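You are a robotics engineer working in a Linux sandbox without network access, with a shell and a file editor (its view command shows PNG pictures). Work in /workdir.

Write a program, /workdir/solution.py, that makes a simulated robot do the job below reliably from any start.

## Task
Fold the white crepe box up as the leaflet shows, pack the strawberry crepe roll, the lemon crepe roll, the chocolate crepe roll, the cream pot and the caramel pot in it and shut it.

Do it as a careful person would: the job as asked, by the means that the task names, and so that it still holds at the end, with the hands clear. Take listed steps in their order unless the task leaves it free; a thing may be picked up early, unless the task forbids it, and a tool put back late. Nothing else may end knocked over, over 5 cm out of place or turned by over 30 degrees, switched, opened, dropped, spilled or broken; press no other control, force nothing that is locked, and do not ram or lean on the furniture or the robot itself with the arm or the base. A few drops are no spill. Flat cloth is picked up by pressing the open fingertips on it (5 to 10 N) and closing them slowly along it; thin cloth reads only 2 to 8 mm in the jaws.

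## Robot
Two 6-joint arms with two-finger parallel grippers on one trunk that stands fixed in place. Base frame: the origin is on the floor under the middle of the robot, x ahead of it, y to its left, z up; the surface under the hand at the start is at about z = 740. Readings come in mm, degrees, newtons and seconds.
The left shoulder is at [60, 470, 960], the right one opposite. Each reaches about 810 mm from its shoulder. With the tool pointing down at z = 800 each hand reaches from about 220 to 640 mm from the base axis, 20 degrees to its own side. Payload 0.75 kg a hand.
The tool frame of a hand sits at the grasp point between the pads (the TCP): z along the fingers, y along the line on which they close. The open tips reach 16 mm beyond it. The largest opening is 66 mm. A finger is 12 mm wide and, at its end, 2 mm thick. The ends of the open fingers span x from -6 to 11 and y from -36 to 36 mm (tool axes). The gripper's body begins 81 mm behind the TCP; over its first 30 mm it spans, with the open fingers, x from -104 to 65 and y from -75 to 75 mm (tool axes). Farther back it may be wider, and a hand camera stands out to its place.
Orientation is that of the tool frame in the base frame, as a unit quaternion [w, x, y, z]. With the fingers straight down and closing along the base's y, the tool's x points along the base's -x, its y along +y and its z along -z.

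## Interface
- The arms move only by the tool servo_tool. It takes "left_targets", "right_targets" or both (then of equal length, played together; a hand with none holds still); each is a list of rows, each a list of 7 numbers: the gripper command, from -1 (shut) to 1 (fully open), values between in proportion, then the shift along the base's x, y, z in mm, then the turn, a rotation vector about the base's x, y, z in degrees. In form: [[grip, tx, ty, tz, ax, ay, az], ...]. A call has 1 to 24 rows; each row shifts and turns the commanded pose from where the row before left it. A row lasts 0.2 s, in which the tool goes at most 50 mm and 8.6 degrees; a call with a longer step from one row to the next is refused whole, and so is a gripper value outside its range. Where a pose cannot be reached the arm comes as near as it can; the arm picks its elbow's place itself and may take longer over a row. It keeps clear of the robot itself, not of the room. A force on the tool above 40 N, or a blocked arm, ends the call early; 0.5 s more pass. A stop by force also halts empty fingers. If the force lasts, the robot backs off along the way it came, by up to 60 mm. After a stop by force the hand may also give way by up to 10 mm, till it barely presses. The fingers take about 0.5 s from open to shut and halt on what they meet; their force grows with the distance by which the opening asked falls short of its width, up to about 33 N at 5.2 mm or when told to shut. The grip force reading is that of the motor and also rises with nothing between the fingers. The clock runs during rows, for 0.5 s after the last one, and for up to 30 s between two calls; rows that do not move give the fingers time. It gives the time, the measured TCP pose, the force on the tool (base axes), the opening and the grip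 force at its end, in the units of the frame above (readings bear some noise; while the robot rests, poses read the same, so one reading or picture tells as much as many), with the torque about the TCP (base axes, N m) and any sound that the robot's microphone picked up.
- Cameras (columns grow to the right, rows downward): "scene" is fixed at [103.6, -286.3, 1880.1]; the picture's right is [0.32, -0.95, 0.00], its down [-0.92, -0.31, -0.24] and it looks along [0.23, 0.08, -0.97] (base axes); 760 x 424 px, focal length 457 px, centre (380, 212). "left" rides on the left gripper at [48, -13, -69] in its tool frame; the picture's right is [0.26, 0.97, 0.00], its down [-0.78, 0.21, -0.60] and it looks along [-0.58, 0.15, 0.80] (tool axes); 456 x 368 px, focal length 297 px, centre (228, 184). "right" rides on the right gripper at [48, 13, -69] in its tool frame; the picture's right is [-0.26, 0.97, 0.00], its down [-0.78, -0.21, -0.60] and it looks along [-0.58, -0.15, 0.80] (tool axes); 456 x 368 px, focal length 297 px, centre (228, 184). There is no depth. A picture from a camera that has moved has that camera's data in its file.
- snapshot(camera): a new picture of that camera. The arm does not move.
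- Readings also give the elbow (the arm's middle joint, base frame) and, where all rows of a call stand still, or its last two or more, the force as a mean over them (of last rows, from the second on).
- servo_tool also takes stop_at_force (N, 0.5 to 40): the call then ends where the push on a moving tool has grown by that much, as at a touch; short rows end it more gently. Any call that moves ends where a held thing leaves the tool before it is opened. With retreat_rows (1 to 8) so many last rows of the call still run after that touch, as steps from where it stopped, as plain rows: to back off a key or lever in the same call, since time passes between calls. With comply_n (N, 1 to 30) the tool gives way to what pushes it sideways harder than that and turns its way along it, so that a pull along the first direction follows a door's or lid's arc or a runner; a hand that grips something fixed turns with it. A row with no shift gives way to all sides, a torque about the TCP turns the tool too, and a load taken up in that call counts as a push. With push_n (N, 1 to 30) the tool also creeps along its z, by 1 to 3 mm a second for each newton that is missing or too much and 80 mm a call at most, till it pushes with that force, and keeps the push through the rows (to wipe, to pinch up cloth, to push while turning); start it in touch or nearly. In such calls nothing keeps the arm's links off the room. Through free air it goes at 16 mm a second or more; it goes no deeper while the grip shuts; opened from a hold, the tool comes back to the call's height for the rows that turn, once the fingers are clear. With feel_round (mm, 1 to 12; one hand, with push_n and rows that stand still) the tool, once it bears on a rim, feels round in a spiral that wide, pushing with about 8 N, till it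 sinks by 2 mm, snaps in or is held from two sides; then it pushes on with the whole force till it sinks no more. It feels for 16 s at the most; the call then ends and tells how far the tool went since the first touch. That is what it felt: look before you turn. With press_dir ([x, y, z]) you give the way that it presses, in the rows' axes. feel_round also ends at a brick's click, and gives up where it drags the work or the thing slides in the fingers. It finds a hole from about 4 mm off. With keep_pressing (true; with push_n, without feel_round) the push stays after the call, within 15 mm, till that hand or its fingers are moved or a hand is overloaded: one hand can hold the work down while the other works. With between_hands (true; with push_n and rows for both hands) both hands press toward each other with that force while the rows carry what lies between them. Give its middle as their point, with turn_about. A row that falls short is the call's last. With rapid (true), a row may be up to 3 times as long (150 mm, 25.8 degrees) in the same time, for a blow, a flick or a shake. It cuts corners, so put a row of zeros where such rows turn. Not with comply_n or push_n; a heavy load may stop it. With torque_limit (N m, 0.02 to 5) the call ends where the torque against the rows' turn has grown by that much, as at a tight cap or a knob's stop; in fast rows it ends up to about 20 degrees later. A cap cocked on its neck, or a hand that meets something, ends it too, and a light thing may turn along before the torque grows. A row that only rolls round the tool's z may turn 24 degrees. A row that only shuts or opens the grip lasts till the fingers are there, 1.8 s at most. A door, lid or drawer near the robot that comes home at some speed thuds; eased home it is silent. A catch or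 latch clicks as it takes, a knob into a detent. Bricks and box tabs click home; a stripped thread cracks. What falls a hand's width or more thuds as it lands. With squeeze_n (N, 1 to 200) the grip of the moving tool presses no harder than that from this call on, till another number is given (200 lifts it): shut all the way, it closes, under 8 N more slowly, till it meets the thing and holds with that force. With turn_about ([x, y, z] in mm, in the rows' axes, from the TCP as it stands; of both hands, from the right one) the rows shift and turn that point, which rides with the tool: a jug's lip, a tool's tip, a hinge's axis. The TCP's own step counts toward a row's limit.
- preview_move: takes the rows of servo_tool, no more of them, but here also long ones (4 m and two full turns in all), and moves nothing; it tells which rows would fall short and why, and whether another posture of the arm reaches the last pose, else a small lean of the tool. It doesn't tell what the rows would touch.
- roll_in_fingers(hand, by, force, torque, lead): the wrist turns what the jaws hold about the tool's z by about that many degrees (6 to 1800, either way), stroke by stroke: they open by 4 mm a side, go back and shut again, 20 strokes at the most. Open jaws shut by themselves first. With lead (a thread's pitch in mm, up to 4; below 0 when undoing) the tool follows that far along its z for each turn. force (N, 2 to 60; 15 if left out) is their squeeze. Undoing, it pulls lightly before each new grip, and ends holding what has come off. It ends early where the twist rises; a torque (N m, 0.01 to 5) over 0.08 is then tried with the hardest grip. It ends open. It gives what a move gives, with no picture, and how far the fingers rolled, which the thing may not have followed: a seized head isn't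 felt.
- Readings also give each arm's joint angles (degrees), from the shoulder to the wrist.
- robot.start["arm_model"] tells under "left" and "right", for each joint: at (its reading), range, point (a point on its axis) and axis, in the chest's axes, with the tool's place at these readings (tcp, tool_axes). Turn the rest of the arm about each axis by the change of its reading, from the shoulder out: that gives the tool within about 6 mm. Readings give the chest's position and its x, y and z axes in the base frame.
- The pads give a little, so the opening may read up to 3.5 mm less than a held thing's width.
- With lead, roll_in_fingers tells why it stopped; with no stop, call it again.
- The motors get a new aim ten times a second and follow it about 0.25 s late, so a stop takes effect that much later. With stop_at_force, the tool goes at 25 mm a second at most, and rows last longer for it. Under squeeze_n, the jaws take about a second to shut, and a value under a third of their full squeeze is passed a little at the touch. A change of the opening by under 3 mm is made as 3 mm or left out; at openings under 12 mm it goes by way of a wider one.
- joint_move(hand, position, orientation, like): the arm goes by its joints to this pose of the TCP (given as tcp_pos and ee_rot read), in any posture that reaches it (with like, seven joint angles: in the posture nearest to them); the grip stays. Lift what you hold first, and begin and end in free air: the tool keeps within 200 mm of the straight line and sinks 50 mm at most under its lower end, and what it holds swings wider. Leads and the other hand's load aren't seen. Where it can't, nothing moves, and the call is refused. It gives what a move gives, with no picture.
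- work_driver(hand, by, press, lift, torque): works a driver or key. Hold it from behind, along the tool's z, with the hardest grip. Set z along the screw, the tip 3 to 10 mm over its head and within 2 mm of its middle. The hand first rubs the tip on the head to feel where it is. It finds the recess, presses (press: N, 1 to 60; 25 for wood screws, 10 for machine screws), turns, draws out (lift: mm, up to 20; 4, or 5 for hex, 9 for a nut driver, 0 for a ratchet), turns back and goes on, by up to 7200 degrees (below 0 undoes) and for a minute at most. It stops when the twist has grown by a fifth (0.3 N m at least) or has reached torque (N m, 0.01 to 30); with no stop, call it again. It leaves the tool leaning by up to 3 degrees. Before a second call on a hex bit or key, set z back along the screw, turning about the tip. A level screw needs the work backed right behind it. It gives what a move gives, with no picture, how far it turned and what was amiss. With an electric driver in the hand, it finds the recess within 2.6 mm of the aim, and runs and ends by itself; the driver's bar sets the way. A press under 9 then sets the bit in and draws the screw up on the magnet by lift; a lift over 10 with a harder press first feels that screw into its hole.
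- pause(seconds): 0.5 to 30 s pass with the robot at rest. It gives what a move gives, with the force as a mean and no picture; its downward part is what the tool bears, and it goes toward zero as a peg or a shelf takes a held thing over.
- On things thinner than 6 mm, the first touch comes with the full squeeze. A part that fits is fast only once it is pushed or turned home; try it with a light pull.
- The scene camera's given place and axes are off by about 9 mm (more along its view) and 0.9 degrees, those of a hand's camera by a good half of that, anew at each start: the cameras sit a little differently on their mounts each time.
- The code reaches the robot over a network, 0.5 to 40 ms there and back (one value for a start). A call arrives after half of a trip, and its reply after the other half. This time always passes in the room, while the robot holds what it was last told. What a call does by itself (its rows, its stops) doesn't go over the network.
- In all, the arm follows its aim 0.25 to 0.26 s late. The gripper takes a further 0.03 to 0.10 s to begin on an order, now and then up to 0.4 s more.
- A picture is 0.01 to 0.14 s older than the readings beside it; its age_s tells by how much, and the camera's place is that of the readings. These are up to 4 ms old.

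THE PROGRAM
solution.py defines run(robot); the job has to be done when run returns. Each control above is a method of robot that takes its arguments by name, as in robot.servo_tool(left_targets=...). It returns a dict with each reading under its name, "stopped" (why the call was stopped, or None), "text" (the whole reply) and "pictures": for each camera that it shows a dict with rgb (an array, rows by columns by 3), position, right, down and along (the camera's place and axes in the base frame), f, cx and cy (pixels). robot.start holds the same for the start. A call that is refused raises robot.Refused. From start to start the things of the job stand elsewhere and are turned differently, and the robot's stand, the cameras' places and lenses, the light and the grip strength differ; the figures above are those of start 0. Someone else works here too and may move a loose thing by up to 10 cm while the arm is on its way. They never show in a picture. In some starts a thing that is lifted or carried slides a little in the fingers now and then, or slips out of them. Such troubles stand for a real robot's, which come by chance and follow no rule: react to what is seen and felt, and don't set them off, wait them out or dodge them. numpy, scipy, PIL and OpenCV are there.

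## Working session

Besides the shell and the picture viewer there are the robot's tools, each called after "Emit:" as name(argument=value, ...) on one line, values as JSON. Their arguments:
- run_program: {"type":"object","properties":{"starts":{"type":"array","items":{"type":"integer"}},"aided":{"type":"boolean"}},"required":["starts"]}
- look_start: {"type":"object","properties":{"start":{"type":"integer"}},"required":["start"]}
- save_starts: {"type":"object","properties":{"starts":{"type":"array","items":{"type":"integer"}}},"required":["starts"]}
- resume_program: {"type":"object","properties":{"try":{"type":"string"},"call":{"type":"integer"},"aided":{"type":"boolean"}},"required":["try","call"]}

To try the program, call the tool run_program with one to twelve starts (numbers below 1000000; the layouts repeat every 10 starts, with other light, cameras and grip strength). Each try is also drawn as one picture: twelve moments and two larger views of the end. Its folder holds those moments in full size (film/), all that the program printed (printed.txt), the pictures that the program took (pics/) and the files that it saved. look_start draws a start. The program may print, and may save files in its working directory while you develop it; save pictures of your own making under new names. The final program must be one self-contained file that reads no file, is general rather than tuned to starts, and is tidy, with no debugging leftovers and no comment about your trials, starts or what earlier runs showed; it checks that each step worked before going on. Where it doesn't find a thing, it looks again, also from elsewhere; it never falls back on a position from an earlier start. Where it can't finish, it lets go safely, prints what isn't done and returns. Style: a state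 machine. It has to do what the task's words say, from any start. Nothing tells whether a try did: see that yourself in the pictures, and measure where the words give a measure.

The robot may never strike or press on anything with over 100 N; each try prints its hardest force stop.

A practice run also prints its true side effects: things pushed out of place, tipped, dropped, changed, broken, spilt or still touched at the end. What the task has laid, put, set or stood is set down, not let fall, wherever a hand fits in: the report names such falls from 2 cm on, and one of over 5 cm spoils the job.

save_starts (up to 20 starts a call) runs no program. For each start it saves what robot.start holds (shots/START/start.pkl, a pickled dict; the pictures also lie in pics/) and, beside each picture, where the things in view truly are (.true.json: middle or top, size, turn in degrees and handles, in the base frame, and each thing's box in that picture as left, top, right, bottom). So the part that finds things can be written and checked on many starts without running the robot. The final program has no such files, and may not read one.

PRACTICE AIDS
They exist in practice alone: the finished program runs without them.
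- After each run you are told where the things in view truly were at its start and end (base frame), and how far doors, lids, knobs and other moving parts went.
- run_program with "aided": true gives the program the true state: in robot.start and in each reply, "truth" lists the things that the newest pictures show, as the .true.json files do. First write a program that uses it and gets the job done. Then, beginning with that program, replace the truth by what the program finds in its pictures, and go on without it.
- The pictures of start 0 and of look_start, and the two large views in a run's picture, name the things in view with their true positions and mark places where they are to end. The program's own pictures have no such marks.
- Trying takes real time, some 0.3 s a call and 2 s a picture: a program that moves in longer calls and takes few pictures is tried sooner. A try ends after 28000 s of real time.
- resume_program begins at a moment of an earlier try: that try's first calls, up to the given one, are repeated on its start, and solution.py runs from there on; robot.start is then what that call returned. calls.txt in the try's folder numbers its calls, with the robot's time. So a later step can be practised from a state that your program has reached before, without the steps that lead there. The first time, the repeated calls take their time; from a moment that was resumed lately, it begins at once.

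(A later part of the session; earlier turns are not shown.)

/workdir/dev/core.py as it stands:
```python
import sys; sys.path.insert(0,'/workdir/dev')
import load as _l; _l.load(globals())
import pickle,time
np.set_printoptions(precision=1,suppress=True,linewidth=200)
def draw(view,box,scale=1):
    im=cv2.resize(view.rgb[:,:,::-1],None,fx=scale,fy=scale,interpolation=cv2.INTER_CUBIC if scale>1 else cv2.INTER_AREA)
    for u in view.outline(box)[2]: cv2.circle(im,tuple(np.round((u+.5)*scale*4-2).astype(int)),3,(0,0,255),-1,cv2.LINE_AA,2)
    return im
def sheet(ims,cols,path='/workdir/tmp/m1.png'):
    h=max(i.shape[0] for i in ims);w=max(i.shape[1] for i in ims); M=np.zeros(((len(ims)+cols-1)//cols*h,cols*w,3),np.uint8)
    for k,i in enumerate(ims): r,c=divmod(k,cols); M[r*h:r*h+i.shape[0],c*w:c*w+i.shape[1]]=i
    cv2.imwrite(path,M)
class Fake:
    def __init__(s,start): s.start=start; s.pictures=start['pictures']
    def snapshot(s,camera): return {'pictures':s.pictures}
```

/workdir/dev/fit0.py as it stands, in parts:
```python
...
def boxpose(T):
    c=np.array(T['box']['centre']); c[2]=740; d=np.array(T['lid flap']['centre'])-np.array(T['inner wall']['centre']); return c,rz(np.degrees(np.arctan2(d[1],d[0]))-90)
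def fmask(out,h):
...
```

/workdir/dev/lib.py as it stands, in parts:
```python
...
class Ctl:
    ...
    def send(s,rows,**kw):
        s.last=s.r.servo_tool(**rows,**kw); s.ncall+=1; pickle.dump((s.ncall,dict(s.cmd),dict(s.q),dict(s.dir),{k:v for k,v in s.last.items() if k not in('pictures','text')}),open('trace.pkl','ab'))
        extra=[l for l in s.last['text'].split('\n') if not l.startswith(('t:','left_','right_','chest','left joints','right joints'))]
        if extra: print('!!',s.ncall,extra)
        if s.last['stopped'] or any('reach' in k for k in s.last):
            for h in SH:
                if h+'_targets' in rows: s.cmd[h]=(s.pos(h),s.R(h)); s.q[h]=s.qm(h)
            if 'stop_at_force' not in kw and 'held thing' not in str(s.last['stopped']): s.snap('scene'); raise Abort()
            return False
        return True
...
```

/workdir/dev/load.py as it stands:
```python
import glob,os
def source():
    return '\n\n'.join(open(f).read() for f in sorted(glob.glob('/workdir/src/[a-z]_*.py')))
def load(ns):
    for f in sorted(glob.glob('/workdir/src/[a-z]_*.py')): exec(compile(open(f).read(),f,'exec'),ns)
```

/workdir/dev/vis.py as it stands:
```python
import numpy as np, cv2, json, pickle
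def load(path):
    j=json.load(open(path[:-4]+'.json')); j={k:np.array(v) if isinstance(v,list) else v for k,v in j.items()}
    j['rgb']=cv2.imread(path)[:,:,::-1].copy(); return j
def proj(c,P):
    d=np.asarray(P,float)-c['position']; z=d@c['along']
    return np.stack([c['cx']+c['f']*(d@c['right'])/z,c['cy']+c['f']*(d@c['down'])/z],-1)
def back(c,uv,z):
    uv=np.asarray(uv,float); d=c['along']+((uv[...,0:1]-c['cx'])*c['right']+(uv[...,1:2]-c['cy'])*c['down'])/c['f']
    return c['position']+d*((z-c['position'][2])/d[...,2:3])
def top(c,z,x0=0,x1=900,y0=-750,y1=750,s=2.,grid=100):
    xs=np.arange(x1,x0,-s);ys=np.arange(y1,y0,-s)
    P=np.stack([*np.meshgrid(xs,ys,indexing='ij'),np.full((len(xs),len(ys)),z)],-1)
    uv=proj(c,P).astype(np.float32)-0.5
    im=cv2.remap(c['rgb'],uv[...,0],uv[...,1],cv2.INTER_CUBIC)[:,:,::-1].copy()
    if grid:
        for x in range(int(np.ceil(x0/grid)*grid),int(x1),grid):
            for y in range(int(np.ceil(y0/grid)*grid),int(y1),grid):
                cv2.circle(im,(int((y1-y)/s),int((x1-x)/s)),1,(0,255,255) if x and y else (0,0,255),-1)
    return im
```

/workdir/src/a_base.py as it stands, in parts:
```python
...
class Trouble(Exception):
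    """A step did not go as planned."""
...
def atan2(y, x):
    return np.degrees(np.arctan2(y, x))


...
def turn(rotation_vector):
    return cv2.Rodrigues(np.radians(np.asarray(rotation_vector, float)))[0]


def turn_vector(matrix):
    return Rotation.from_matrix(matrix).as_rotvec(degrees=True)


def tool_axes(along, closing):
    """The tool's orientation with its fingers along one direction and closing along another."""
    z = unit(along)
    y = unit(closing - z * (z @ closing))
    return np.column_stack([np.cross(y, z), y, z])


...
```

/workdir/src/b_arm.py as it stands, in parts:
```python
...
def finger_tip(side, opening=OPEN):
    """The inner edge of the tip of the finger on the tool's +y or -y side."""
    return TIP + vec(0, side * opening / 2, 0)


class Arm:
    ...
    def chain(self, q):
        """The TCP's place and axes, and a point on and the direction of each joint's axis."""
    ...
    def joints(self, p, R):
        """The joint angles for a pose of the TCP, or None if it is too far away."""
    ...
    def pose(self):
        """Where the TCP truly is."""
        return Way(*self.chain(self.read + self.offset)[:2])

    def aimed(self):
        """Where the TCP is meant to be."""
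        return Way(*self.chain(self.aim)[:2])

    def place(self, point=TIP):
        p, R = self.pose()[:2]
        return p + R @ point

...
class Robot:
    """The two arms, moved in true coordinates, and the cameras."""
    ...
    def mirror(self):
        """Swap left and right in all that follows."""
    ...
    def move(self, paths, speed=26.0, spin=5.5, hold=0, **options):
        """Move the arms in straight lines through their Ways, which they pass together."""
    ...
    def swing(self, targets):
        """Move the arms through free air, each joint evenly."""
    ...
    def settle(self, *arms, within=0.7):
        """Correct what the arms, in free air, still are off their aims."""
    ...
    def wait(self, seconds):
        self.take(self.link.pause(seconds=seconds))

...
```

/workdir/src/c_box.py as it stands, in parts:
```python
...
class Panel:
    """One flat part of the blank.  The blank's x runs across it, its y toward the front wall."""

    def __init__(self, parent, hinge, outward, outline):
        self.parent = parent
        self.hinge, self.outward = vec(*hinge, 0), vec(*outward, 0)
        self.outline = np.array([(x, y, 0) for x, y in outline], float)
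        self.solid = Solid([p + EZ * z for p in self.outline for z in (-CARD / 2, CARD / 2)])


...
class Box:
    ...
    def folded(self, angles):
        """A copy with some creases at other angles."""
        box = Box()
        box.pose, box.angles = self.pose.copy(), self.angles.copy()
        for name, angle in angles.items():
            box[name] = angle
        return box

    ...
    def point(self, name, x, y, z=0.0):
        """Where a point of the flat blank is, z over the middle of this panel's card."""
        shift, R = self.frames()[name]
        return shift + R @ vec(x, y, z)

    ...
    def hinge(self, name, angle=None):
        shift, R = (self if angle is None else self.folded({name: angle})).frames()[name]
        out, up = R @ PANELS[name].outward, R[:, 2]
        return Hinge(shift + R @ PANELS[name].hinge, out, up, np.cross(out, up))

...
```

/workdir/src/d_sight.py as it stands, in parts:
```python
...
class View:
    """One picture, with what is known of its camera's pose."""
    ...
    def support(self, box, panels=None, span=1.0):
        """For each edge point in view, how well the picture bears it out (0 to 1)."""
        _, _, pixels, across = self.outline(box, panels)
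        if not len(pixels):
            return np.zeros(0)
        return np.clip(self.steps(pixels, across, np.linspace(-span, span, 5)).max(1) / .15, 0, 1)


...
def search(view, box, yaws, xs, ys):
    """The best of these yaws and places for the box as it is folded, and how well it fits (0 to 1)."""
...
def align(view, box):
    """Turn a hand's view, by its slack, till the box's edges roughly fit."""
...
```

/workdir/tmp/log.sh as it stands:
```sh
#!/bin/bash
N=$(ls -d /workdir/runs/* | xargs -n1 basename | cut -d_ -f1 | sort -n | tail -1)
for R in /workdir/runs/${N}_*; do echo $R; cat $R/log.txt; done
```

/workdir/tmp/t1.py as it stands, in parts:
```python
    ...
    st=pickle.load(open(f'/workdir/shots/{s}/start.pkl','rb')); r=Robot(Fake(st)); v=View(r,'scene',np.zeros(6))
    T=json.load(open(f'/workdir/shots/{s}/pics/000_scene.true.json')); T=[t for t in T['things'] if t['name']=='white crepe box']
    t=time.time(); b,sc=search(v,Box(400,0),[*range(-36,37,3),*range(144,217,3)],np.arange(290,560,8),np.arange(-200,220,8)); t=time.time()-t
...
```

```bash
cd /workdir; cat > tmp/t2.py <<'E'
import sys; sys.path.insert(0,'/workdir/dev')
from core import *
import vis,glob
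def calib(run,sel,show=False,slack=vec(.7,.7,.7,.15,.15,.15)):
    s=int(run[9:]); st=pickle.load(open(f'/workdir/shots/{s}/start.pkl','rb')); F=Fake(st); r=Robot(F); T,out=pickle.load(open(f'runs/{run}/cal.pkl','rb'))
    park={a:a.joints(vec(330,400*a.side,1000),DOWN) for a in r.arms}
    for a in r.arms: a.read=park[a]
    F.pictures={'scene':vis.load(sorted(glob.glob(f'runs/{run}/pics/*scene.png'))[-1])}; se=np.zeros(6); sv=View(r,'scene',se)
    b,sc=search(sv,Box(400,0),range(-36,37,3),np.arange(290,560,8),np.arange(-200,220,8)); fit([sv],b,[(b.pose,b.pose.copy(),vec(20,20,.01,.01,.01,5))])
    views=[sv]; t=time.time()
    def unk(slack):
        U=[(b.pose,vec(400,0,TABLE+1.6,0,0,0),vec(999,999,.01,.01,.01,99)),(se,0,vec(9,9,12,.8,.8,.8))]
        for a in r.arms: U+=[(a.offset,0,vec(1.2,.6,.6,2.5,2,2.5)),(a.mount,0,vec(6,6,6,.45,.45,.45))]
        return U+[(v.slack,0,slack) for v in views[1:]]
    O={a:[o for o in out if o['h']==a.name] for a in r.arms}
    for i in sel:
        for a in r.arms:
            o=O[a][i]; a.read=a.joints(o['pos'],o['R']); F.pictures={a.name:o['pic']}; v=View(r,a.name,se); a.read=park[a]
            align(v,b); fit([v],b,[(v.slack,0,vec(10,10,10,3,3,3))],spans=(12,8,5,3)); views.append(v)
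            # hand the slack over to the calibration
            sp=fit(views,b,unk(slack),spans=(4,3))
    sp=fit(views,b,unk(slack),spans=(4,3,2.5))
    tips=[]
    for a in r.arms:
        for p,R in ((vec(400,200*a.side,745),DOWN),(vec(520,200*a.side,745),turn([-45*a.side,0,0])@DOWN),(vec(300,100*a.side,745),turn([-30*a.side,0,0])@DOWN)):
            q=a.joints(p-R@TIP,R); P,R2=a.chain(q+a.offset)[:2]; tips.append(P+R2@TIP-p-(b.pose[:3]-[*T['box']['centre'][:2],741.6]))
    print(run,len(sel),'box',b.pose[[0,1,5]],'true',T['box']['centre'][:2],'t %.1f'%(time.time()-t),'supp',np.array([v.support(b).mean() for v in views]).min().round(2))
    for a in r.arms: print('   ',a.offset,a.mount)
    print('    tips',np.array(tips).ravel())
    if show: sheet([draw(v,b,.6) for v in views[1:]],6); print(np.array([v.slack for v in views[1:]]).std(0))
    return r,b,views
if __name__=='__main__':
  for run in ('036_start0','036_start3'):
    calib(run,range(16)); calib(run,[0,2,4,7,9,11,12,15],1); calib(run,[0,2,7,9,11,12]); calib(run,[0,4,7,11])
E
python3 tmp/t2.py
```

```text
036_start0 16 box [392.6 158.5  -1.4] true [397.0, 154.0] t 11.6 supp 0.93
    [-0.2 -0.2  0.3 -0.7  1.6 -0.6] [-3.   1.1 -3.5  0.3 -0.1  0. ]
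    [-0.8 -0.2  0.2  3.7  0.2 -2.5] [-5.3 -4.1  6.6  0.2 -0.3 -0.1]
    tips [ 0.9  2.9  0.8 -1.7 -3.2  1.9 -1.1 -3.2  1.1  1.3 -2.2  1.  12.7 -4.6  7.8 10.1 -4.1  3.2]
036_start0 8 box [392.6 159.1  -1.4] true [397.0, 154.0] t 4.2 supp 0.95
    [-0.3 -0.3  0.3 -0.7  1.6 -0.6] [-2.6  1.3 -3.3  0.3 -0.1  0. ]
    [-0.8  0.1 -0.1  3.6  0.3 -2.4] [-5.2 -3.6  6.1  0.2 -0.4 -0.1]
    tips [ 1.   2.6  0.9 -1.7 -3.4  1.8 -1.  -3.5  1.2  1.5 -2.4 -0.4 12.6 -4.7  6.2 10.  -4.   1.9]
[0.2 0.2 0.3 0.1 0.1 0.1]
036_start0 6 box [392.9 158.8  -1.4] true [397.0, 154.0] t 3.0 supp 0.95
    [-0.3 -0.3  0.3 -0.7  1.6 -0.6] [-2.8  1.4 -3.1  0.4 -0.1  0. ]
    [-0.8  0.2 -0.2  3.6  0.3 -2.5] [-5.1 -3.5  5.9  0.2 -0.4 -0.1]
    tips [ 1.   2.7  1.  -1.6 -3.   1.9 -1.  -3.2  1.2  1.5 -2.4 -0.9 12.4 -4.7  5.5 10.  -3.6  1.4]
036_start0 4 box [391.8 159.4  -1.5] true [397.0, 154.0] t 1.6 supp 0.97
    [-0.1 -0.4  0.5 -0.8  1.6 -0.4] [-4.1  1.3 -3.   0.3  0.1  0. ]
    [-0.7 -0.   0.2  3.6  0.2 -2.2] [-6.3 -3.7  6.7  0.  -0.3 -0.1]
    tips [ 0.7  2.   1.2 -2.3 -4.6  1.9 -1.8 -3.6  1.3  1.1 -3.  -0.3 12.1 -4.7  6.2  9.5 -5.   1.9]
036_start3 16 box [450.   93.5   6. ] true [446.0, 94.0] t 12.3 supp 0.97
    [-1.1  0.1 -0.4  3.1 -0.2  0.8] [-11.6   7.4   3.2  -0.1   0.4  -0. ]
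    [ 1.5  0.7 -0.9 -3.5 -1.1  1.2] [-9.4  0.8  6.5 -0.3  0.4  0. ]
    tips [ -1.   -2.1   1.1   8.8   3.6   6.5   7.2  -0.3   3.    1.1   7.4  -2.   -9.1   5.3 -10.1  -7.9   5.1  -4.6]
036_start3 8 box [449.   92.6   5.9] true [446.0, 94.0] t 4.6 supp 0.97
    [-0.9  0.1 -0.4  3.2 -0.2  0.8] [-11.6   7.5   3.1  -0.    0.4  -0. ]
    [ 1.5  0.7 -0.8 -3.4 -1.1  1.2] [-8.9  0.8  6.4 -0.3  0.3  0. ]
    tips [ -0.8  -2.1   1.    9.    3.3   6.4   7.2   0.    2.9   1.3   8.   -2.   -8.9   6.3 -10.   -7.7   5.5  -4.6]
[0.2 0.2 0.2 0.1 0.  0.1]
036_start3 6 box [448.3  92.    5.9] true [446.0, 94.0] t 3.5 supp 0.97
    [-0.8  0.1 -0.4  3.2 -0.2  0.9] [-11.6   7.3   3.2  -0.1   0.4  -0. ]
    [ 1.5  0.6 -0.7 -3.4 -1.   1.2] [-8.6  1.1  6.  -0.3  0.3  0. ]
    tips [-0.6 -2.   1.   9.2  3.   6.5  7.2  0.1  3.   1.4  8.2 -2.  -8.8  6.8 -9.9 -7.5  5.7 -4.6]
036_start3 4 box [448.3  89.7   5.8] true [446.0, 94.0] t 1.8 supp 0.97
    [-0.6  0.1 -0.5  3.  -0.3  1. ] [-11.5   6.9   3.5  -0.1   0.5  -0.1]
    [ 1.3  0.2 -0.2 -3.4 -1.1  1.4] [-8.7  1.4  6.7 -0.3  0.4  0. ]
    tips [-0.7 -1.2  1.3  8.9  3.9  6.5  6.6  1.4  3.1  1.   8.2 -0.5 -9.   7.1 -8.2 -7.5  5.5 -3.3]
```

View /workdir/tmp/m1.png

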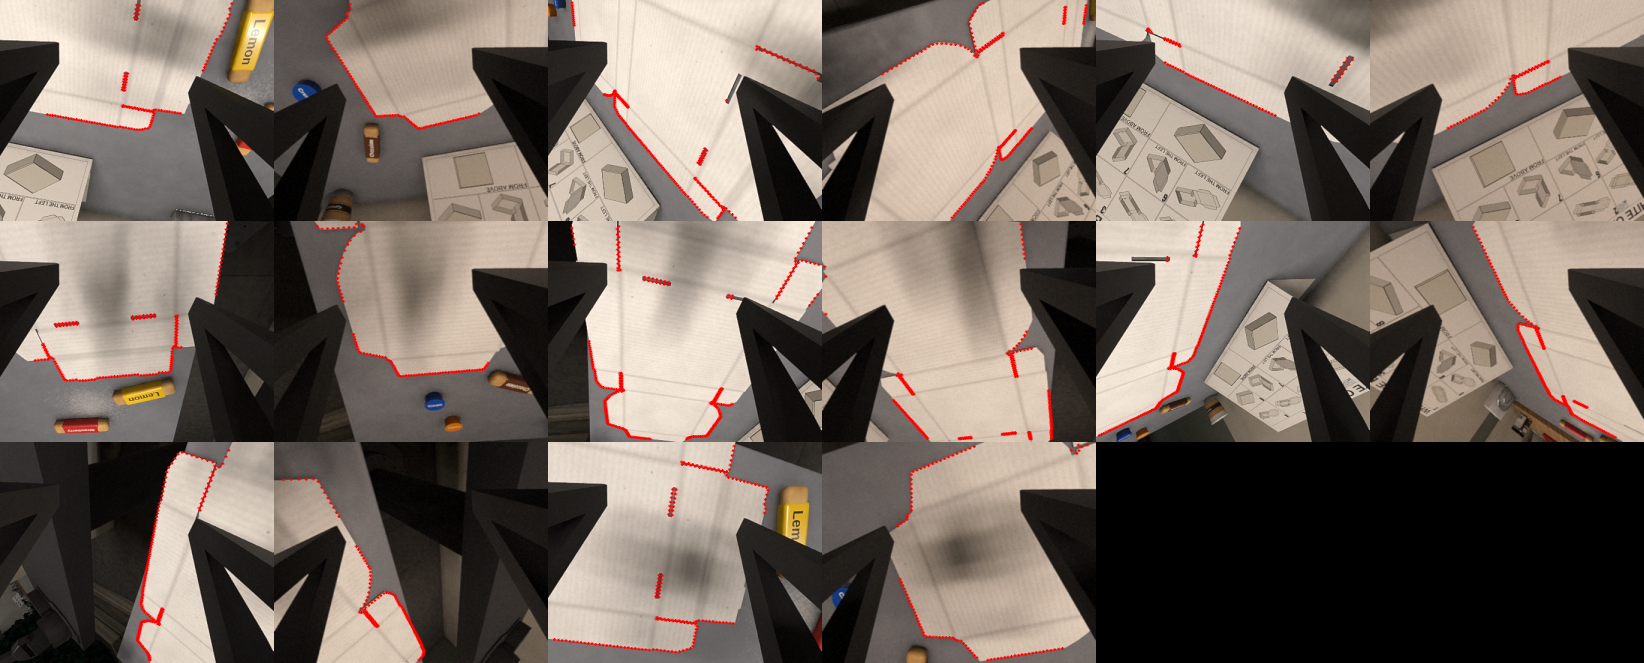

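```bash
cd /workdir/src && cat > f_cell.py <<'E'
# ---------------------------------------------------------------------------- the work place

STILL = 0.01        # the spread of something that is taken as known


def leaning(arm, away, outward, closing):
    """Tool axes with the hand leaning away from the robot and out to its own side."""
    lean = vec(np.tan(np.radians(away)), np.tan(np.radians(outward)) * arm.side, 1)
    return tool_axes(-lean, closing)


class Cell:
    """The robot with what it knows of the box, and the moves that all steps share."""

    def __init__(self, link):
        self.robot = Robot(link)
        self.box = Box(400, 0)
        self.scene_error = np.zeros(6)

    @property
    def left(self):
        return self.robot.left

    @property
    def right(self):
        return self.robot.right

    def view(self, camera):
        return View(self.robot, getattr(camera, 'name', camera), self.scene_error)

    def park(self, *arms):
        """Take the hands up and out of the scene camera's view."""
        self.robot.swing({arm: Way(vec(330, 400 * arm.side, 1000), DOWN, OPEN) for arm in arms or self.robot.arms})

    def find_blank(self):
        view = self.view('scene')
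        self.box, score = search(view, Box(400, 0), range(-90, 270, 3), np.arange(270, 600, 8), np.arange(-260, 260, 8))
        fit([view], self.box, [(self.box.pose, self.box.pose.copy(), vec(20, 20, STILL, STILL, STILL, 5))])
        if view.support(self.box).mean() < .6:
            raise Trouble('the flat box is not to be seen')
        return view

    def calibrate(self, scene):
        """Learn the joints' and cameras' errors from pictures of the flat blank."""
        box, views = self.box, [scene]

        def adjust(spans):
            unknowns = [(box.pose, vec(0, 0, TABLE + CARD / 2, 0, 0, 0), vec(1e4, 1e4, STILL, STILL, STILL, 1e4)),
                        (self.scene_error, 0, vec(9, 9, 12, .8, .8, .8))]
            for arm in self.robot.arms:
                unknowns += [(arm.offset, 0, vec(1.2, .6, .6, 2.5, 2, 2.5)), (arm.mount, 0, vec(6, 6, 6, .45, .45, .45))]
            fit(views, box, unknowns + [(view.slack, 0, vec(.7, .7, .7, .15, .15, .15)) for view in views[1:]], spans)

        poses = ((400, 200, 930, 0, 0, 0), (400, 170, 880, 0, 0, 73), (330, 200, 850, 0, 45, 0), (450, 150, 850, -20, 25, 0),
                 (480, 250, 860, -40, 10, -90), (400, 250, 880, 0, 0, -90), (330, 250, 860, 40, 10, -90))
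        for x, y, z, away, outward, roll in poses:
            self.robot.swing({arm: Way(vec(x, y * arm.side, z), leaning(arm, away, outward, turn(EZ * roll * arm.side) @ EY))
                              for arm in self.robot.arms})
            self.robot.wait(.5)
            before = [arm.offset.copy() for arm in self.robot.arms]
            for arm in self.robot.arms:
                view = self.view(arm)
                align(view, box)
                fit([view], box, [(view.slack, 0, vec(10, 10, 10, 3, 3, 3))], (12, 8, 5, 3))
                support = view.support(box)
                if len(support) > 25 and support.mean() > .75:
                    views.append(view)
                    adjust((4, 3))
            for arm, offset in zip(self.robot.arms, before):
                arm.aim = arm.aim + arm.offset - offset
        return views

    def scan(self, views, name, angles):
        """Set a crease to the one of these angles that the views bear out best."""
        panels = CARRIES[INDEX[name]]
        scores = [sum(np.sum(view.support(self.box.folded({name: angle}), panels) - .45) for view in views)
                  for angle in angles]
        self.box[name] = angles[int(np.argmax(scores))]

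    def look(self, *cameras, unsure=None, shift=5.0):
        """Bring the box up to date.  unsure gives the range of each crease whose angle is not known."""
        views, box, unsure = [self.view(camera) for camera in cameras], self.box, unsure or {}
        spreads = np.where(np.abs(box.angles) > 1, 3.0, STILL)
        pose = (box.pose, box.pose.copy(), vec(shift, shift, STILL, STILL, STILL, shift / 3))
        slack = [(view.slack, 0, vec(.4, .4, .4, .1, .1, .1)) for view in views]
        fit(views, box, [pose] + slack, (20, 10, 5))
        for name, (low, high) in unsure.items():
            self.scan(views, name, np.arange(low, high + .1, 1.5))
            spreads[INDEX[name]] = 10
        self.doubt = fit(views, box, [pose, (box.angles, box.angles.copy(), spreads)] + slack, (6, 4, 2.5))[1]
        return views
E
cat > /workdir/dev/harness.py <<'E'
from core import *
import core,os,traceback,re
SHORT={'box':'base','front wall':'front','back wall':'back','lid':'lid','lid flap':'flap','inner wall':'inner'}
class Link:
    def __init__(s,robot): s.r=robot; s.n=0; s.start=robot.start; s.truth={}; s.note(robot.start)
    def note(s,rep):
        for t in rep.get('truth',[]): s.truth[t['name'].replace('white crepe box ','').replace('white crepe ','')]=t
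        s.last=rep
        extra=[l for l in rep.get('text','').split('\n') if l and not l.startswith(('t:','left_','right_','chest','left joints','right joints','truth','picture','Picture'))]
        return extra
    def __getattr__(s,name):
        f=getattr(s.r,name)
        def g(**kw):
            rep=f(**kw); s.n+=1; extra=s.note(rep)
            if extra and name!='snapshot': print('!!',s.n,[e[:160] for e in extra])
            return rep
        return g
def tname(name,mirrored=False):
    if isinstance(name,str): return {'front':'front wall','rim':'wall top','inner':'inner wall','back':'back wall','flap':'lid flap'}.get(name,name)
    return ('right ' if (name[1]==NEAR)!=mirrored else 'left ')+{'wing':'lid wing'}.get(name[0],name[0])
def sname(n): return n if isinstance(n,str) else ''.join(w[0] for w in n[0].split())+('N' if n[1]<0 else 'F')
def true(job,name):
    T=job.robot.link.truth; k=tname(name,job.robot.mirrored)
    if name=='rim': k=next((x for x in T if 'top' in x),k)
    return T.get(k,{}).get('now',np.nan)
def report(job,tag=''):
    L=job.robot.link; b=job.box; T=L.truth.get('box',{})
    s=' '.join(f'{sname(n)}={b[n]:.0f}/{true(job,n):.0f}' for n in NAMES[1:] if abs(b[n])>1 or abs(true(job,n))>1)
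    print(f'[{L.n} t{job.robot.time:.0f}]',tag,'box',b.pose[[0,1,5]],T.get('centre'),T.get('yaw'),T.get('tilt') or '',s)
def show(job,arm,tag='',point=TIP,*names):
    a=arm.aimed(); print(f'[{job.robot.link.n}]',tag,arm.name[0],'at',arm.place(point),'err',arm.place(point)-a.p-a.R@point,'rot',turn_vector(arm.pose().R@a.R.T),'F',arm.force,'op',arm.opening,*[f'{sname(n)}={true(job,n)}' for n in names])
def save(job,name):
    L=job.robot.link; job.robot.link=None; pickle.dump((L.n,L.truth,job),open(f'st_{name}.pkl','wb')); job.robot.link=L; print('SAVED',name,'call',L.n)
def restore(robot,run,name):
    n,truth,job=pickle.load(open(f'/workdir/runs/{run}/st_{name}.pkl','rb')); L=Link(robot); L.n=n; L.truth={**truth,**L.truth}; job.robot.link=L
    if hasattr(core,'Job'): job.__class__=core.Job
    return job
_look=Cell.look
def look(self,*a,**k):
    views=_look(self,*a,**k); n=self.robot.link.n
    sheet([draw(v,self.box) for v in views],3,f'look_{n:04d}.jpg')
    report(self,'look '+' '.join('%s%d:%.2f'%((v.arm.name if v.arm else 's')[0],len(s),s.mean() if len(s) else 0) for v in views for s in [v.support(self.box)])); return views
Cell.look=look
def startno(): return int(re.search(r'start(\d+)',os.getcwd()).group(1))
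def experiment(f):
    def run(robot):
        out=sys.stdout; sys.stdout=open('log.txt','w',buffering=1)
        try: f(robot)
        except Exception:
            print(traceback.format_exc()[-900:]); print('ABORTED',file=out)
        sys.stdout=out
    return run
E
cat > /workdir/solution.py <<'E'
import sys; sys.path.insert(0,'/workdir/dev')
from harness import *
@experiment
def run(robot):
    j=Cell(Link(robot)); r=j.robot
    j.park(); v=j.find_blank()
    if cos(j.box.pose[5])<0: r.mirror(); v=j.find_blank()
    report(j); views=j.calibrate(v); report(j,len(views))
    for a in r.arms: print(a.offset,a.mount)
    print(j.scene_error, np.array([v.slack for v in views[1:]]).std(0))
    sheet([draw(v,j.box,.5) for v in views[1:]],7,'cal.jpg')
    j.park(); save(j,'cal')
E
```

```text
(no output)
```

Emit:
run_program(starts=[0,2,3], aided=true)

```text
start 0: the program ran to its end; ended at 40 s after 31 calls; force stops 0; side effects: none; picture: runs/037_start0/film.png
truly, at the start (base frame, mm): white crepe box middle [397.0, 154.0, 741.0], turned 178.0 degrees; strawberry crepe roll middle [451.0, 466.0, 750.0], turned -32.0 degrees; white crepe box inside top [397.0, 152.0, 743.0], turned 178.0 degrees; lemon crepe roll middle [654.0, 356.0, 750.0], turned -144.0 degrees; chocolate crepe roll middle [624.0, -430.0, 750.0], turned -144.0 degrees; cream pot middle [348.0, -395.0, 750.0], turned -99.0 degrees; caramel pot middle [328.0, -513.0, 750.0], turned -80.0 degrees; white crepe box right lid wing middle [271.0, -107.0, 741.0], turned to 0.0 degrees (shut 90.0, open 0.0); white crepe box lid middle [389.0, -107.0, 741.0], turned to 0.0 degrees (shut 90.0, open 0.0); white crepe box lid flap middle [385.0, -231.0, 741.0], turned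 to 0.0 degrees (shut 90.0, open 0.0); white crepe box right side middle [269.0, 158.0, 741.0], turned to 0.0 degrees (shut 90.0, open 0.0); white crepe box right front ear middle [273.0, 290.0, 741.0], turned to -0.0 degrees (shut 90.0, open 0.0); white crepe box front wall middle [401.0, 287.0, 741.0], turned to -0.0 degrees (shut 90.0, open 0.0); white crepe box right back ear middle [265.0, 25.0, 741.0], turned to 0.0 degrees (shut 90.0, open 0.0); white crepe box back wall middle [393.0, 21.0, 741.0], turned to -0.0 degrees (shut 90.0, open 0.0); white crepe box left lid wing middle [507.0, -115.0, 741.0], turned to 0.0 degrees (shut 90.0, open 0.0)
truly, at the end (base frame, mm): white crepe box middle [397.0, 154.0, 741.0], turned 178.0 degrees; strawberry crepe roll middle [451.0, 466.0, 750.0], turned -32.0 degrees; white crepe box inside top [397.0, 152.0, 743.0], turned 178.0 degrees; lemon crepe roll middle [654.0, 356.0, 750.0], turned -144.0 degrees; chocolate crepe roll middle [624.0, -430.0, 750.0], turned -144.0 degrees; cream pot middle [348.0, -395.0, 750.0], turned -99.0 degrees; caramel pot middle [328.0, -513.0, 750.0], turned -80.0 degrees; white crepe box inner wall middle [403.0, 346.0, 741.0], turned to 0.0 degrees (shut 90.0, open 0.0); white crepe box wall top middle [402.0, 317.0, 741.0], turned to -0.0 degrees (shut 90.0, open 0.0); white crepe box right front ear middle [273.0, 290.0, 741.0], turned to -0.0 degrees (shut 90.0, open 0.0); white crepe box front wall middle [401.0, 287.0, 741.0], turned to -0.0 degrees (shut 90.0, open 0.0); white crepe box lid flap middle [385.0, -231.0, 741.0], turned to 0.0 degrees (shut 90.0, open 0.0); white crepe box left front ear middle [529.0, 282.0, 741.0], turned to -0.0 degrees (shut 90.0, open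 0.0); white crepe box right side middle [269.0, 158.0, 741.0], turned to 0.0 degrees (shut 90.0, open 0.0); white crepe box lid middle [389.0, -107.0, 741.0], turned to 0.0 degrees (shut 90.0, open 0.0); white crepe box right lid wing middle [271.0, -107.0, 741.0], turned to 0.0 degrees (shut 90.0, open 0.0)
truly, parts that move: white crepe box right lid wing turns from 90 (shut) to 0 (open) degrees: 0 at the start, 0 to 0 on the way, 0 at the end; white crepe box lid turns from 90 (shut) to 0 (open) degrees: 0 at the start, 0 to 0 on the way, 0 at the end; white crepe box lid flap turns from 90 (shut) to 0 (open) degrees: 0 at the start, 0 to 0 on the way, 0 at the end; white crepe box right side turns from 90 (shut) to 0 (open) degrees: 0 at the start, 0 to 0 on the way, 0 at the end; white crepe box right front ear turns from 90 (shut) to 0 (open) degrees: -0 at the start, -0 to -0 on the way, -0 at the end; white crepe box front wall turns from 90 (shut) to 0 (open) degrees: -0 at the start, -0 to -0 on the way, -0 at the end; white crepe box right back ear turns from 90 (shut) to 0 (open) degrees: 0 at the start, 0 to 0 on the way, 0 at the end; white crepe box back wall turns from 90 (shut) to 0 (open) degrees: -0 at the start, -0 to -0 on the way, -0 at the end

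start 2: the program ran to its end; ended at 44 s after 32 calls; force stops 0; side effects: none; picture: runs/037_start2/film.png
truly, at the start (base frame, mm): white crepe box middle [447.0, -49.0, 741.0], turned 2.0 degrees; strawberry crepe roll middle [435.0, 433.0, 750.0], turned -143.0 degrees; lemon crepe roll middle [591.0, 417.0, 750.0], turned -131.0 degrees; chocolate crepe roll middle [347.0, -393.0, 750.0], turned -29.0 degrees; cream pot middle [344.0, -538.0, 750.0], turned 166.0 degrees; caramel pot middle [474.0, -521.0, 750.0], turned -147.0 degrees; white crepe box left back ear middle [314.0, 79.0, 741.0], turned to 0.0 degrees (shut 90.0, open 0.0); white crepe box back wall middle [442.0, 85.0, 741.0], turned to -0.0 degrees (shut 90.0, open 0.0); white crepe box left lid wing middle [319.0, 212.0, 741.0], turned to 0.0 degrees (shut 90.0, open 0.0); white crepe box inner wall middle [455.0, -241.0, 741.0], turned to 0.0 degrees (shut 90.0, open 0.0); white crepe box left side middle [319.0, -54.0, 741.0], turned to 0.0 degrees (shut 90.0, open 0.0); white crepe box lid middle [437.0, 213.0, 741.0], turned to 0.0 degrees (shut 90.0, open 0.0); white crepe box wall top middle [454.0, -212.0, 741.0], turned to -0.0 degrees (shut 90.0, open 0.0); white crepe box front wall middle [453.0, -182.0, 741.0], turned to -0.0 degrees (shut 90.0, open 0.0); white crepe box left front ear middle [325.0, -186.0, 741.0], turned to -0.0 degrees (shut 90.0, open 0.0); white crepe box right front ear middle [580.0, -176.0, 741.0], turned to -0.0 degrees (shut 90.0, open 0.0)
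truly, at the end (base frame, mm): white crepe box middle [447.0, -49.0, 741.0], turned 2.0 degrees; strawberry crepe roll middle [435.0, 433.0, 750.0], turned -143.0 degrees; white crepe box inside top [447.0, -47.0, 743.0], turned 2.0 degrees; lemon crepe roll middle [591.0, 417.0, 750.0], turned -131.0 degrees; chocolate crepe roll middle [347.0, -393.0, 750.0], turned -29.0 degrees; cream pot middle [344.0, -538.0, 750.0], turned 166.0 degrees; caramel pot middle [474.0, -521.0, 750.0], turned -147.0 degrees; white crepe box lid flap middle [432.0, 336.0, 741.0], turned to 0.0 degrees (shut 90.0, open 0.0); white crepe box left lid wing middle [319.0, 212.0, 741.0], turned to 0.0 degrees (shut 90.0, open 0.0); white crepe box inner wall middle [455.0, -241.0, 741.0], turned to 0.0 degrees (shut 90.0, open 0.0); white crepe box lid middle [437.0, 213.0, 741.0], turned to 0.0 degrees (shut 90.0, open 0.0); white crepe box left front ear middle [325.0, -186.0, 741.0], turned to -0.0 degrees (shut 90.0, open 0.0); white crepe box wall top middle [454.0, -212.0, 741.0], turned to -0.0 degrees (shut 90.0, open 0.0); white crepe box front wall middle [453.0, -182.0, 741.0], turned to -0.0 degrees (shut 90.0, open 0.0); white crepe box right lid wing middle [555.0, 221.0, 741.0], turned to 0.0 degrees (shut 90.0, open 0.0); white crepe box left back ear middle [314.0, 79.0, 741.0], turned to 0.0 degrees (shut 90.0, open 0.0)
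truly, parts that move: white crepe box left back ear turns from 90 (shut) to 0 (open) degrees: 0 at the start, 0 to 0 on the way, 0 at the end; white crepe box back wall turns from 90 (shut) to 0 (open) degrees: -0 at the start, -0 to -0 on the way, -0 at the end; white crepe box left lid wing turns from 90 (shut) to 0 (open) degrees: 0 at the start, 0 to 0 on the way, 0 at the end; white crepe box inner wall turns from 90 (shut) to 0 (open) degrees: 0 at the start, 0 to 0 on the way, 0 at the end; white crepe box left side turns from 90 (shut) to 0 (open) degrees: 0 at the start, 0 to 0 on the way, 0 at the end; white crepe box lid turns from 90 (shut) to 0 (open) degrees: 0 at the start, 0 to 0 on the way, 0 at the end; white crepe box wall top turns from 90 (shut) to 0 (open) degrees: -0 at the start, -0 to -0 on the way, -0 at the end; white crepe box front wall turns from 90 (shut) to 0 (open) degrees: -0 at the start, -0 to -0 on the way, -0 at the end

start 3: the program ran to its end; ended at 41 s after 31 calls; force stops 0; side effects: none; picture: runs/037_start3/film.png
truly, at the start (base frame, mm): white crepe box middle [446.0, 94.0, 741.0], turned -174.0 degrees; strawberry crepe roll middle [510.0, 460.0, 750.0], turned 2.0 degrees; white crepe box inside top [446.0, 93.0, 743.0], turned -174.0 degrees; lemon crepe roll middle [376.0, 347.0, 750.0], turned 18.0 degrees; chocolate crepe roll middle [641.0, -338.0, 750.0], turned 161.0 degrees; cream pot middle [482.0, -394.0, 750.0], turned 10.0 degrees; caramel pot middle [545.0, -498.0, 750.0], turned -169.0 degrees; white crepe box right side middle [319.0, 81.0, 741.0], turned to 0.0 degrees (shut 90.0, open 0.0); white crepe box right back ear middle [332.0, -51.0, 741.0], turned to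 0.0 degrees (shut 90.0, open 0.0); white crepe box right lid wing middle [356.0, -181.0, 741.0], turned to 0.0 degrees (shut 90.0, open 0.0); white crepe box right front ear middle [305.0, 213.0, 741.0], turned to -0.0 degrees (shut 90.0, open 0.0); white crepe box back wall middle [460.0, -38.0, 741.0], turned to -0.0 degrees (shut 90.0, open 0.0); white crepe box front wall middle [433.0, 227.0, 741.0], turned to -0.0 degrees (shut 90.0, open 0.0); white crepe box lid middle [473.0, -166.0, 741.0], turned to 0.0 degrees (shut 90.0, open 0.0); white crepe box wall top middle [430.0, 257.0, 741.0], turned to -0.0 degrees (shut 90.0, open 0.0); white crepe box inner wall middle [427.0, 286.0, 741.0], turned to 0.0 degrees (shut 90.0, open 0.0)
truly, at the end (base frame, mm): white crepe box middle [446.0, 94.0, 741.0], turned -174.0 degrees; strawberry crepe roll middle [510.0, 460.0, 750.0], turned 2.0 degrees; white crepe box inside top [446.0, 93.0, 743.0], turned -174.0 degrees; lemon crepe roll middle [376.0, 347.0, 750.0], turned 18.0 degrees; chocolate crepe roll middle [641.0, -338.0, 750.0], turned 161.0 degrees; cream pot middle [482.0, -394.0, 750.0], turned 10.0 degrees; caramel pot middle [545.0, -498.0, 750.0], turned -169.0 degrees; white crepe box inner wall middle [427.0, 286.0, 741.0], turned to 0.0 degrees (shut 90.0, open 0.0); white crepe box wall top middle [430.0, 257.0, 741.0], turned to -0.0 degrees (shut 90.0, open 0.0); white crepe box right front ear middle [305.0, 213.0, 741.0], turned to -0.0 degrees (shut 90.0, open 0.0); white crepe box lid flap middle [485.0, -289.0, 741.0], turned to 0.0 degrees (shut 90.0, open 0.0); white crepe box front wall middle [433.0, 227.0, 741.0], turned to -0.0 degrees (shut 90.0, open 0.0); white crepe box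 right lid wing middle [356.0, -181.0, 741.0], turned to 0.0 degrees (shut 90.0, open 0.0); white crepe box lid middle [473.0, -166.0, 741.0], turned to 0.0 degrees (shut 90.0, open 0.0); white crepe box left front ear middle [560.0, 239.0, 741.0], turned to -0.0 degrees (shut 90.0, open 0.0); white crepe box right side middle [319.0, 81.0, 741.0], turned to 0.0 degrees (shut 90.0, open 0.0)
truly, parts that move: white crepe box right side turns from 90 (shut) to 0 (open) degrees: 0 at the start, 0 to 0 on the way, 0 at the end; white crepe box right back ear turns from 90 (shut) to 0 (open) degrees: 0 at the start, 0 to 0 on the way, 0 at the end; white crepe box right lid wing turns from 90 (shut) to 0 (open) degrees: 0 at the start, 0 to 0 on the way, 0 at the end; white crepe box right front ear turns from 90 (shut) to 0 (open) degrees: -0 at the start, -0 to -0 on the way, -0 at the end; white crepe box back wall turns from 90 (shut) to 0 (open) degrees: -0 at the start, -0 to -0 on the way, -0 at the end; white crepe box front wall turns from 90 (shut) to 0 (open) degrees: -0 at the start, -0 to -0 on the way, -0 at the end; white crepe box lid turns from 90 (shut) to 0 (open) degrees: 0 at the start, 0 to 0 on the way, 0 at the end; white crepe box wall top turns from 90 (shut) to 0 (open) degrees: -0 at the start, -0 to -0 on the way, -0 at the end
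```

```bash
cd /workdir; bash tmp/log.sh
```

```text
/workdir/runs/037_start0
[2 t2]  box [388.3 142.4  -0.5] [397.0, 154.0, 741.0] 178.0  
[30 t36] 15 box [393.  158.8  -1.5] [397.0, 154.0, 741.0] 178.0  
[-0.2 -0.1  0.2 -0.7  1.6 -0.6] [-2.6  1.2 -3.9  0.4 -0.1  0. ]
[-0.8  0.   0.   3.7  0.2 -2.4] [-5.1 -3.7  5.6  0.2 -0.3 -0.1]
[ 4.4  2.4 -6.4  0.9  0.3 -0.8] [0.1 0.2 0.1 0.1 0.  0.1]
SAVED cal call 31
/workdir/runs/037_start2
[3 t3]  box [434.9  53.3  -3.2] [447.0, -49.0, 741.0] 2.0  
[31 t39] 15 box [445.3  45.7  -2.4] [447.0, -49.0, 741.0] 2.0  
[-0.5 -0.1 -0.   2.7  0.1  0.1] [-4.6 -0.4  7.9 -0.1  0.4  0. ]
[ 0.3  0.5 -0.4 -1.7  1.3 -0.2] [-8.3 -0.7 10.7 -0.2  0.5 -0. ]
[ 4.4 -6.  -5.5 -0.3 -0.5  0.7] [0.3 0.1 0.2 0.  0.1 0. ]
SAVED cal call 32
/workdir/runs/037_start3
[2 t3]  box [448.6  84.    6. ] [446.0, 94.0, 741.0] -174.0  
[30 t37] 15 box [448.3  92.7   5.9] [446.0, 94.0, 741.0] -174.0  
[-0.9  0.1 -0.4  3.2 -0.2  0.9] [-11.4   7.1   2.6  -0.1   0.4  -0. ]
[ 1.5  0.5 -0.6 -3.4 -1.1  1.2] [-8.9  0.7  6.6 -0.3  0.4  0. ]
[0.2 2.4 4.6 0.3 0.1 0. ] [0.2 0.2 0.1 0.1 0.1 0. ]
SAVED cal call 31
```

```bash
cd /workdir/src && cat >> f_cell.py <<'E'

    def rise(self, *arms, by=60, grip=None):
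        self.robot.move({arm: Way(arm.aimed().p + EZ * by, arm.aimed().R, grip) for arm in arms})

    def drag(self, x, y, yaw, spots):
        """Slide the box to a pose, with a fingertip of each hand pressing on a (panel, x, y) of it."""
        start, goal = self.box.pose.copy(), vec(x, y, *self.box.pose[2:5], yaw)

        def ways(t, height, push=None):
            box = self.box.folded({})
            box.pose = start + (goal - start) * t
            return {arm: way(box.point(*spot, CARD / 2 + height), leaning(arm, -5, 20, EY), grip=0, push=push)
                    for arm, spot in spots.items()}

        self.robot.swing(ways(0, 90))
        self.robot.move(ways(0, 12))
        self.robot.move(ways(0, -2, -8 * EZ), speed=5)
        path = [ways(t, -2, -8 * EZ) for t in np.linspace(0, 1, 6)[1:]]
        self.robot.move({arm: [step[arm] for step in path] for arm in spots}, speed=8)
        moved = np.mean([arm.pose().p - arm.aimed().p for arm in spots], 0)
        self.robot.move({arm: Way(arm.pose().p + EZ * 4, arm.aimed().R) for arm in spots}, speed=4)
        self.rise(*spots, by=90, grip=OPEN)
        self.box.pose = goal + np.r_[moved[:2], 0, 0, 0, 0]
E
cat > /workdir/dev/exp_pinch.py <<'E'
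from harness import *
def pinch(j,arm,name,along,L,flip,to,squeeze=16,press=16,tilt=0.,chunks=4,d=9,inward=0):
    r=j.robot; box=j.box; a0=box[name]
    def geom(angle):
        h0=box.hinge(name,0); h=box.hinge(name,angle)
        foot=h0.origin+h0.axis*along-h0.out*d+h0.up*CARD/2
        return h0,foot,atan2(L*sin(angle),d+L*cos(angle))
    def at(angle,height=0,opening=OPEN,grip=None,push=None,back=0):
        h0,foot,rho=geom(angle); rho0=geom(a0)[2]
        R=turn(h0.axis*(rho-rho0-3.0+tilt))@tool_axes(-h0.up,h0.out*flip)
        return way(foot+h0.up*height+h0.out*back,R,finger_tip(-flip,opening),grip,push)
    r.swing({arm:at(a0,75+L*sin(a0),grip=OPEN)}); r.settle(arm); j.look(arm,shift=3)
    h0=geom(0)[0]
    r.move({arm:at(a0,8)},speed=15); r.settle(arm); show(j,arm,'hover',finger_tip(-flip),name)
    r.move({arm:at(a0,-1.5,push=-press*EZ)},speed=3); show(j,arm,'landed',finger_tip(-flip),name)
    w=d+L*cos(a0); P=-press*EZ-h0.out*inward
    r.move({arm:at(a0,-1.5,w,0,P)},hold=int(3+(66-w)/8),squeeze_n=squeeze); show(j,arm,'squeezed',finger_tip(-flip,arm.opening),name); w=arm.opening
    edges=np.linspace(a0,to,chunks+1)
    for a,b in zip(edges,edges[1:]):
        r.move({arm:[at(x,-1.5,w,0,P) for x in np.linspace(a,b,int((b-a)/3.5)+2)[1:]]},squeeze_n=squeeze); show(j,arm,'%.0f'%b,finger_tip(-flip,arm.opening),name)
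        if arm.opening<w-10: break
    r.move({arm:at(b,3,OPEN,OPEN)},hold=2,squeeze_n=200); r.move({arm:at(a0,80)}); j.look(arm,unsure={name:(0,50)},shift=3)
E
cat > /workdir/solution.py <<'E'
import sys; sys.path.insert(0,'/workdir/dev')
from exp_pinch import *
@experiment
def run(robot):
    j=restore(robot,f'037_start{startno()}','cal'); r=j.robot; L,R=r.arms
    j.drag(400,100,0,{L:('base',0,50),R:('lid',0,-260)}); j.park(); j.look('scene',shift=15); save(j,'placed')
    pinch(j,L,('side',NEAR),40,52.9,1,36)
    pinch(j,L,('side',FAR),-70,52.9,-1,36)
E
```

```text
(no output)
```

Emit:
resume_program(try="037_start3", call=31, aided=true)

```text
start 3: the program ran to its end; ended at 86 s after 37 calls; force stops 0; side effects: none; picture: runs/038_start3/film.png
truly, at the start (base frame, mm): white crepe box middle [446.0, 94.0, 741.0], turned -174.0 degrees; strawberry crepe roll middle [510.0, 460.0, 750.0], turned 2.0 degrees; white crepe box inside top [446.0, 93.0, 743.0], turned -174.0 degrees; lemon crepe roll middle [376.0, 347.0, 750.0], turned 18.0 degrees; chocolate crepe roll middle [641.0, -338.0, 750.0], turned 161.0 degrees; cream pot middle [482.0, -394.0, 750.0], turned 10.0 degrees; caramel pot middle [545.0, -498.0, 750.0], turned -169.0 degrees; white crepe box right side middle [319.0, 81.0, 741.0], turned to 0.0 degrees (shut 90.0, open 0.0); white crepe box right back ear middle [332.0, -51.0, 741.0], turned to 0.0 degrees (shut 90.0, open 0.0); white crepe box right lid wing middle [356.0, -181.0, 741.0], turned to 0.0 degrees (shut 90.0, open 0.0); white crepe box right front ear middle [305.0, 213.0, 741.0], turned to -0.0 degrees (shut 90.0, open 0.0); white crepe box back wall middle [460.0, -38.0, 741.0], turned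 to -0.0 degrees (shut 90.0, open 0.0); white crepe box front wall middle [433.0, 227.0, 741.0], turned to -0.0 degrees (shut 90.0, open 0.0); white crepe box lid middle [473.0, -166.0, 741.0], turned to 0.0 degrees (shut 90.0, open 0.0); white crepe box wall top middle [430.0, 257.0, 741.0], turned to -0.0 degrees (shut 90.0, open 0.0); white crepe box inner wall middle [427.0, 286.0, 741.0], turned to 0.0 degrees (shut 90.0, open 0.0)
truly, at the end (base frame, mm): white crepe box middle [406.0, 93.0, 741.0], turned -175.0 degrees; strawberry crepe roll middle [510.0, 460.0, 750.0], turned 2.0 degrees; white crepe box inside top [406.0, 91.0, 743.0], turned -175.0 degrees; lemon crepe roll middle [376.0, 348.0, 750.0], turned 17.0 degrees; chocolate crepe roll middle [641.0, -338.0, 750.0], turned 161.0 degrees; cream pot middle [482.0, -394.0, 750.0], turned 10.0 degrees; caramel pot middle [545.0, -498.0, 750.0], turned -169.0 degrees; white crepe box left front ear middle [522.0, 235.0, 742.0], turned to 0.2 degrees (shut 90.0, open 0.0); white crepe box left side middle [533.0, 103.0, 742.0], turned to 0.1 degrees (shut 90.0, open 0.0); white crepe box front wall middle [395.0, 226.0, 742.0], turned to 0.1 degrees (shut 90.0, open 0.0); white crepe box wall top middle [392.0, 255.0, 742.0], turned to -0.0 degrees (shut 90.0, open 0.0); white crepe box inner wall middle [390.0, 285.0, 742.0], turned to -0.0 degrees (shut 90.0, open 0.0); white crepe box left back ear middle [544.0, -29.0, 742.0], turned to 0.3 degrees (shut 90.0, open 0.0); white crepe box back wall middle [417.0, -40.0, 742.0], turned to 0.1 degrees (shut 90.0, open 0.0); white crepe box right front ear middle [267.0, 214.0, 744.0], turned to 0.1 degrees (shut 90.0, open 0.0); white crepe box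 right side middle [278.0, 82.0, 744.0], turned to 5.1 degrees (shut 90.0, open 0.0)
truly, parts that move: white crepe box right side turns from 90 (shut) to 0 (open) degrees: 0 at the start, 0 to 18.3 on the way, 5.1 at the end; white crepe box right back ear turns from 90 (shut) to 0 (open) degrees: 0 at the start, 0 to 0 on the way, 0 at the end; white crepe box right lid wing turns from 90 (shut) to 0 (open) degrees: 0 at the start, 0 to 0.1 on the way, 0.1 at the end; white crepe box right front ear turns from 90 (shut) to 0 (open) degrees: -0 at the start, -0 to 0.1 on the way, 0.1 at the end; white crepe box back wall turns from 90 (shut) to 0 (open) degrees: -0 at the start, -0 to 0.1 on the way, 0.1 at the end; white crepe box front wall turns from 90 (shut) to 0 (open) degrees: -0 at the start, -0 to 0.4 on the way, 0.1 at the end; white crepe box lid turns from 90 (shut) to 0 (open) degrees: 0 at the start, 0 to 0 on the way, -0 at the end; white crepe box wall top turns from 90 (shut) to 0 (open) degrees: -0 at the start, -0 to -0 on the way, -0 at the end
```

```bash
cd /workdir; bash tmp/log.sh
```

```text
/workdir/runs/038_start3
[39 t54] look s477:1.00 box [411.2  99.3   2.6] [410.0, 101.0, 741.0] -177.0  
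SAVED placed call 39
[43 t58] look l86:1.00 box [411.3 101.1   2.8] [410.0, 101.0, 741.0] -177.0  
[46] hover l at [317.2 137.5 749.9] err [ 0.3  0.9 -1.3] rot [-0.3 -0.1  0.6] F [ 4.4 -7.8 -4.6] op 65.6 sN=0.1
[47] landed l at [316.1 140.6 742.7] err [-0.8  4.   1. ] rot [ 0.3 -0.3  0.5] F [-4.2  5.5 29.6] op 65.0 sN=0.1
[48] squeezed l at [315.4 140.2 742.7] err [-0.7  3.7  1.1] rot [ 0.3 -0.3  0.6] F [-8.9 12.6 27.6] op 60.2 sN=0.3
[49] 9 l at [315.3 139.9 742.7] err [-1.3  3.4  1. ] rot [0.2 0.2 0.7] F [-10.3  13.1  27.6] op 59.8 sN=9.8
[50] 18 l at [315.1 138.7 743. ] err [-1.   2.2  1.1] rot [ 0.2 -0.1  0.5] F [-7.7  7.7 24.1] op 58.6 sN=18.3
[51] 27 l at [310.5 136.7 743.4] err [ 1.3  0.5 -1.1] rot [-0.5 -0.3  0. ] F [-5.1  5.6 19.3] op 43.8 sN=5.1
[54 t71] look l82:1.00 box [419.2  97.6   2.6] [417.0, 96.0, 741.0] -178.0  sN=4/5
[58 t75] look l83:1.00 box [419.9  95.    2.2] [417.0, 96.0, 741.0] -178.0  sN=4/5
[61] hover l at [508.1 169.8 750.5] err [-1.7  1.2 -0.7] rot [-0.   0.3  0.3] F [15.8 -9.2 -4.9] op 65.9 sF=0.0
[62] landed l at [507.2 171.3 743.8] err [-2.6  2.7  2.1] rot [0.2 0.2 0.6] F [-5.8  3.1 21. ] op 64.6 sF=0.0
[63] squeezed l at [516.6 171.8 743.2] err [1.1 3.  1.8] rot [-0.2  0.1  0.8] F [-0.5  1.7 13.4] op 50.2 sF=0.6
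[64] 9 l at [515.7 173.1 743.9] err [4.  4.4 2. ] rot [-0.2 -0.2  1.2] F [12.  -6.3 10.5] op 46.1 sF=8.0
[65] 18 l at [521.6 172.8 743.7] err [-4.1  3.6 -1.5] rot [0.3 0.7 0.6] F [ 2.  -0.7  6.2] op 17.6 sF=0.0
[68 t86] look l75:0.34 box [419.9  94.3   3.5] [406.0, 93.0, 741.0] -175.0  sN=4/5 sF=43/0
```

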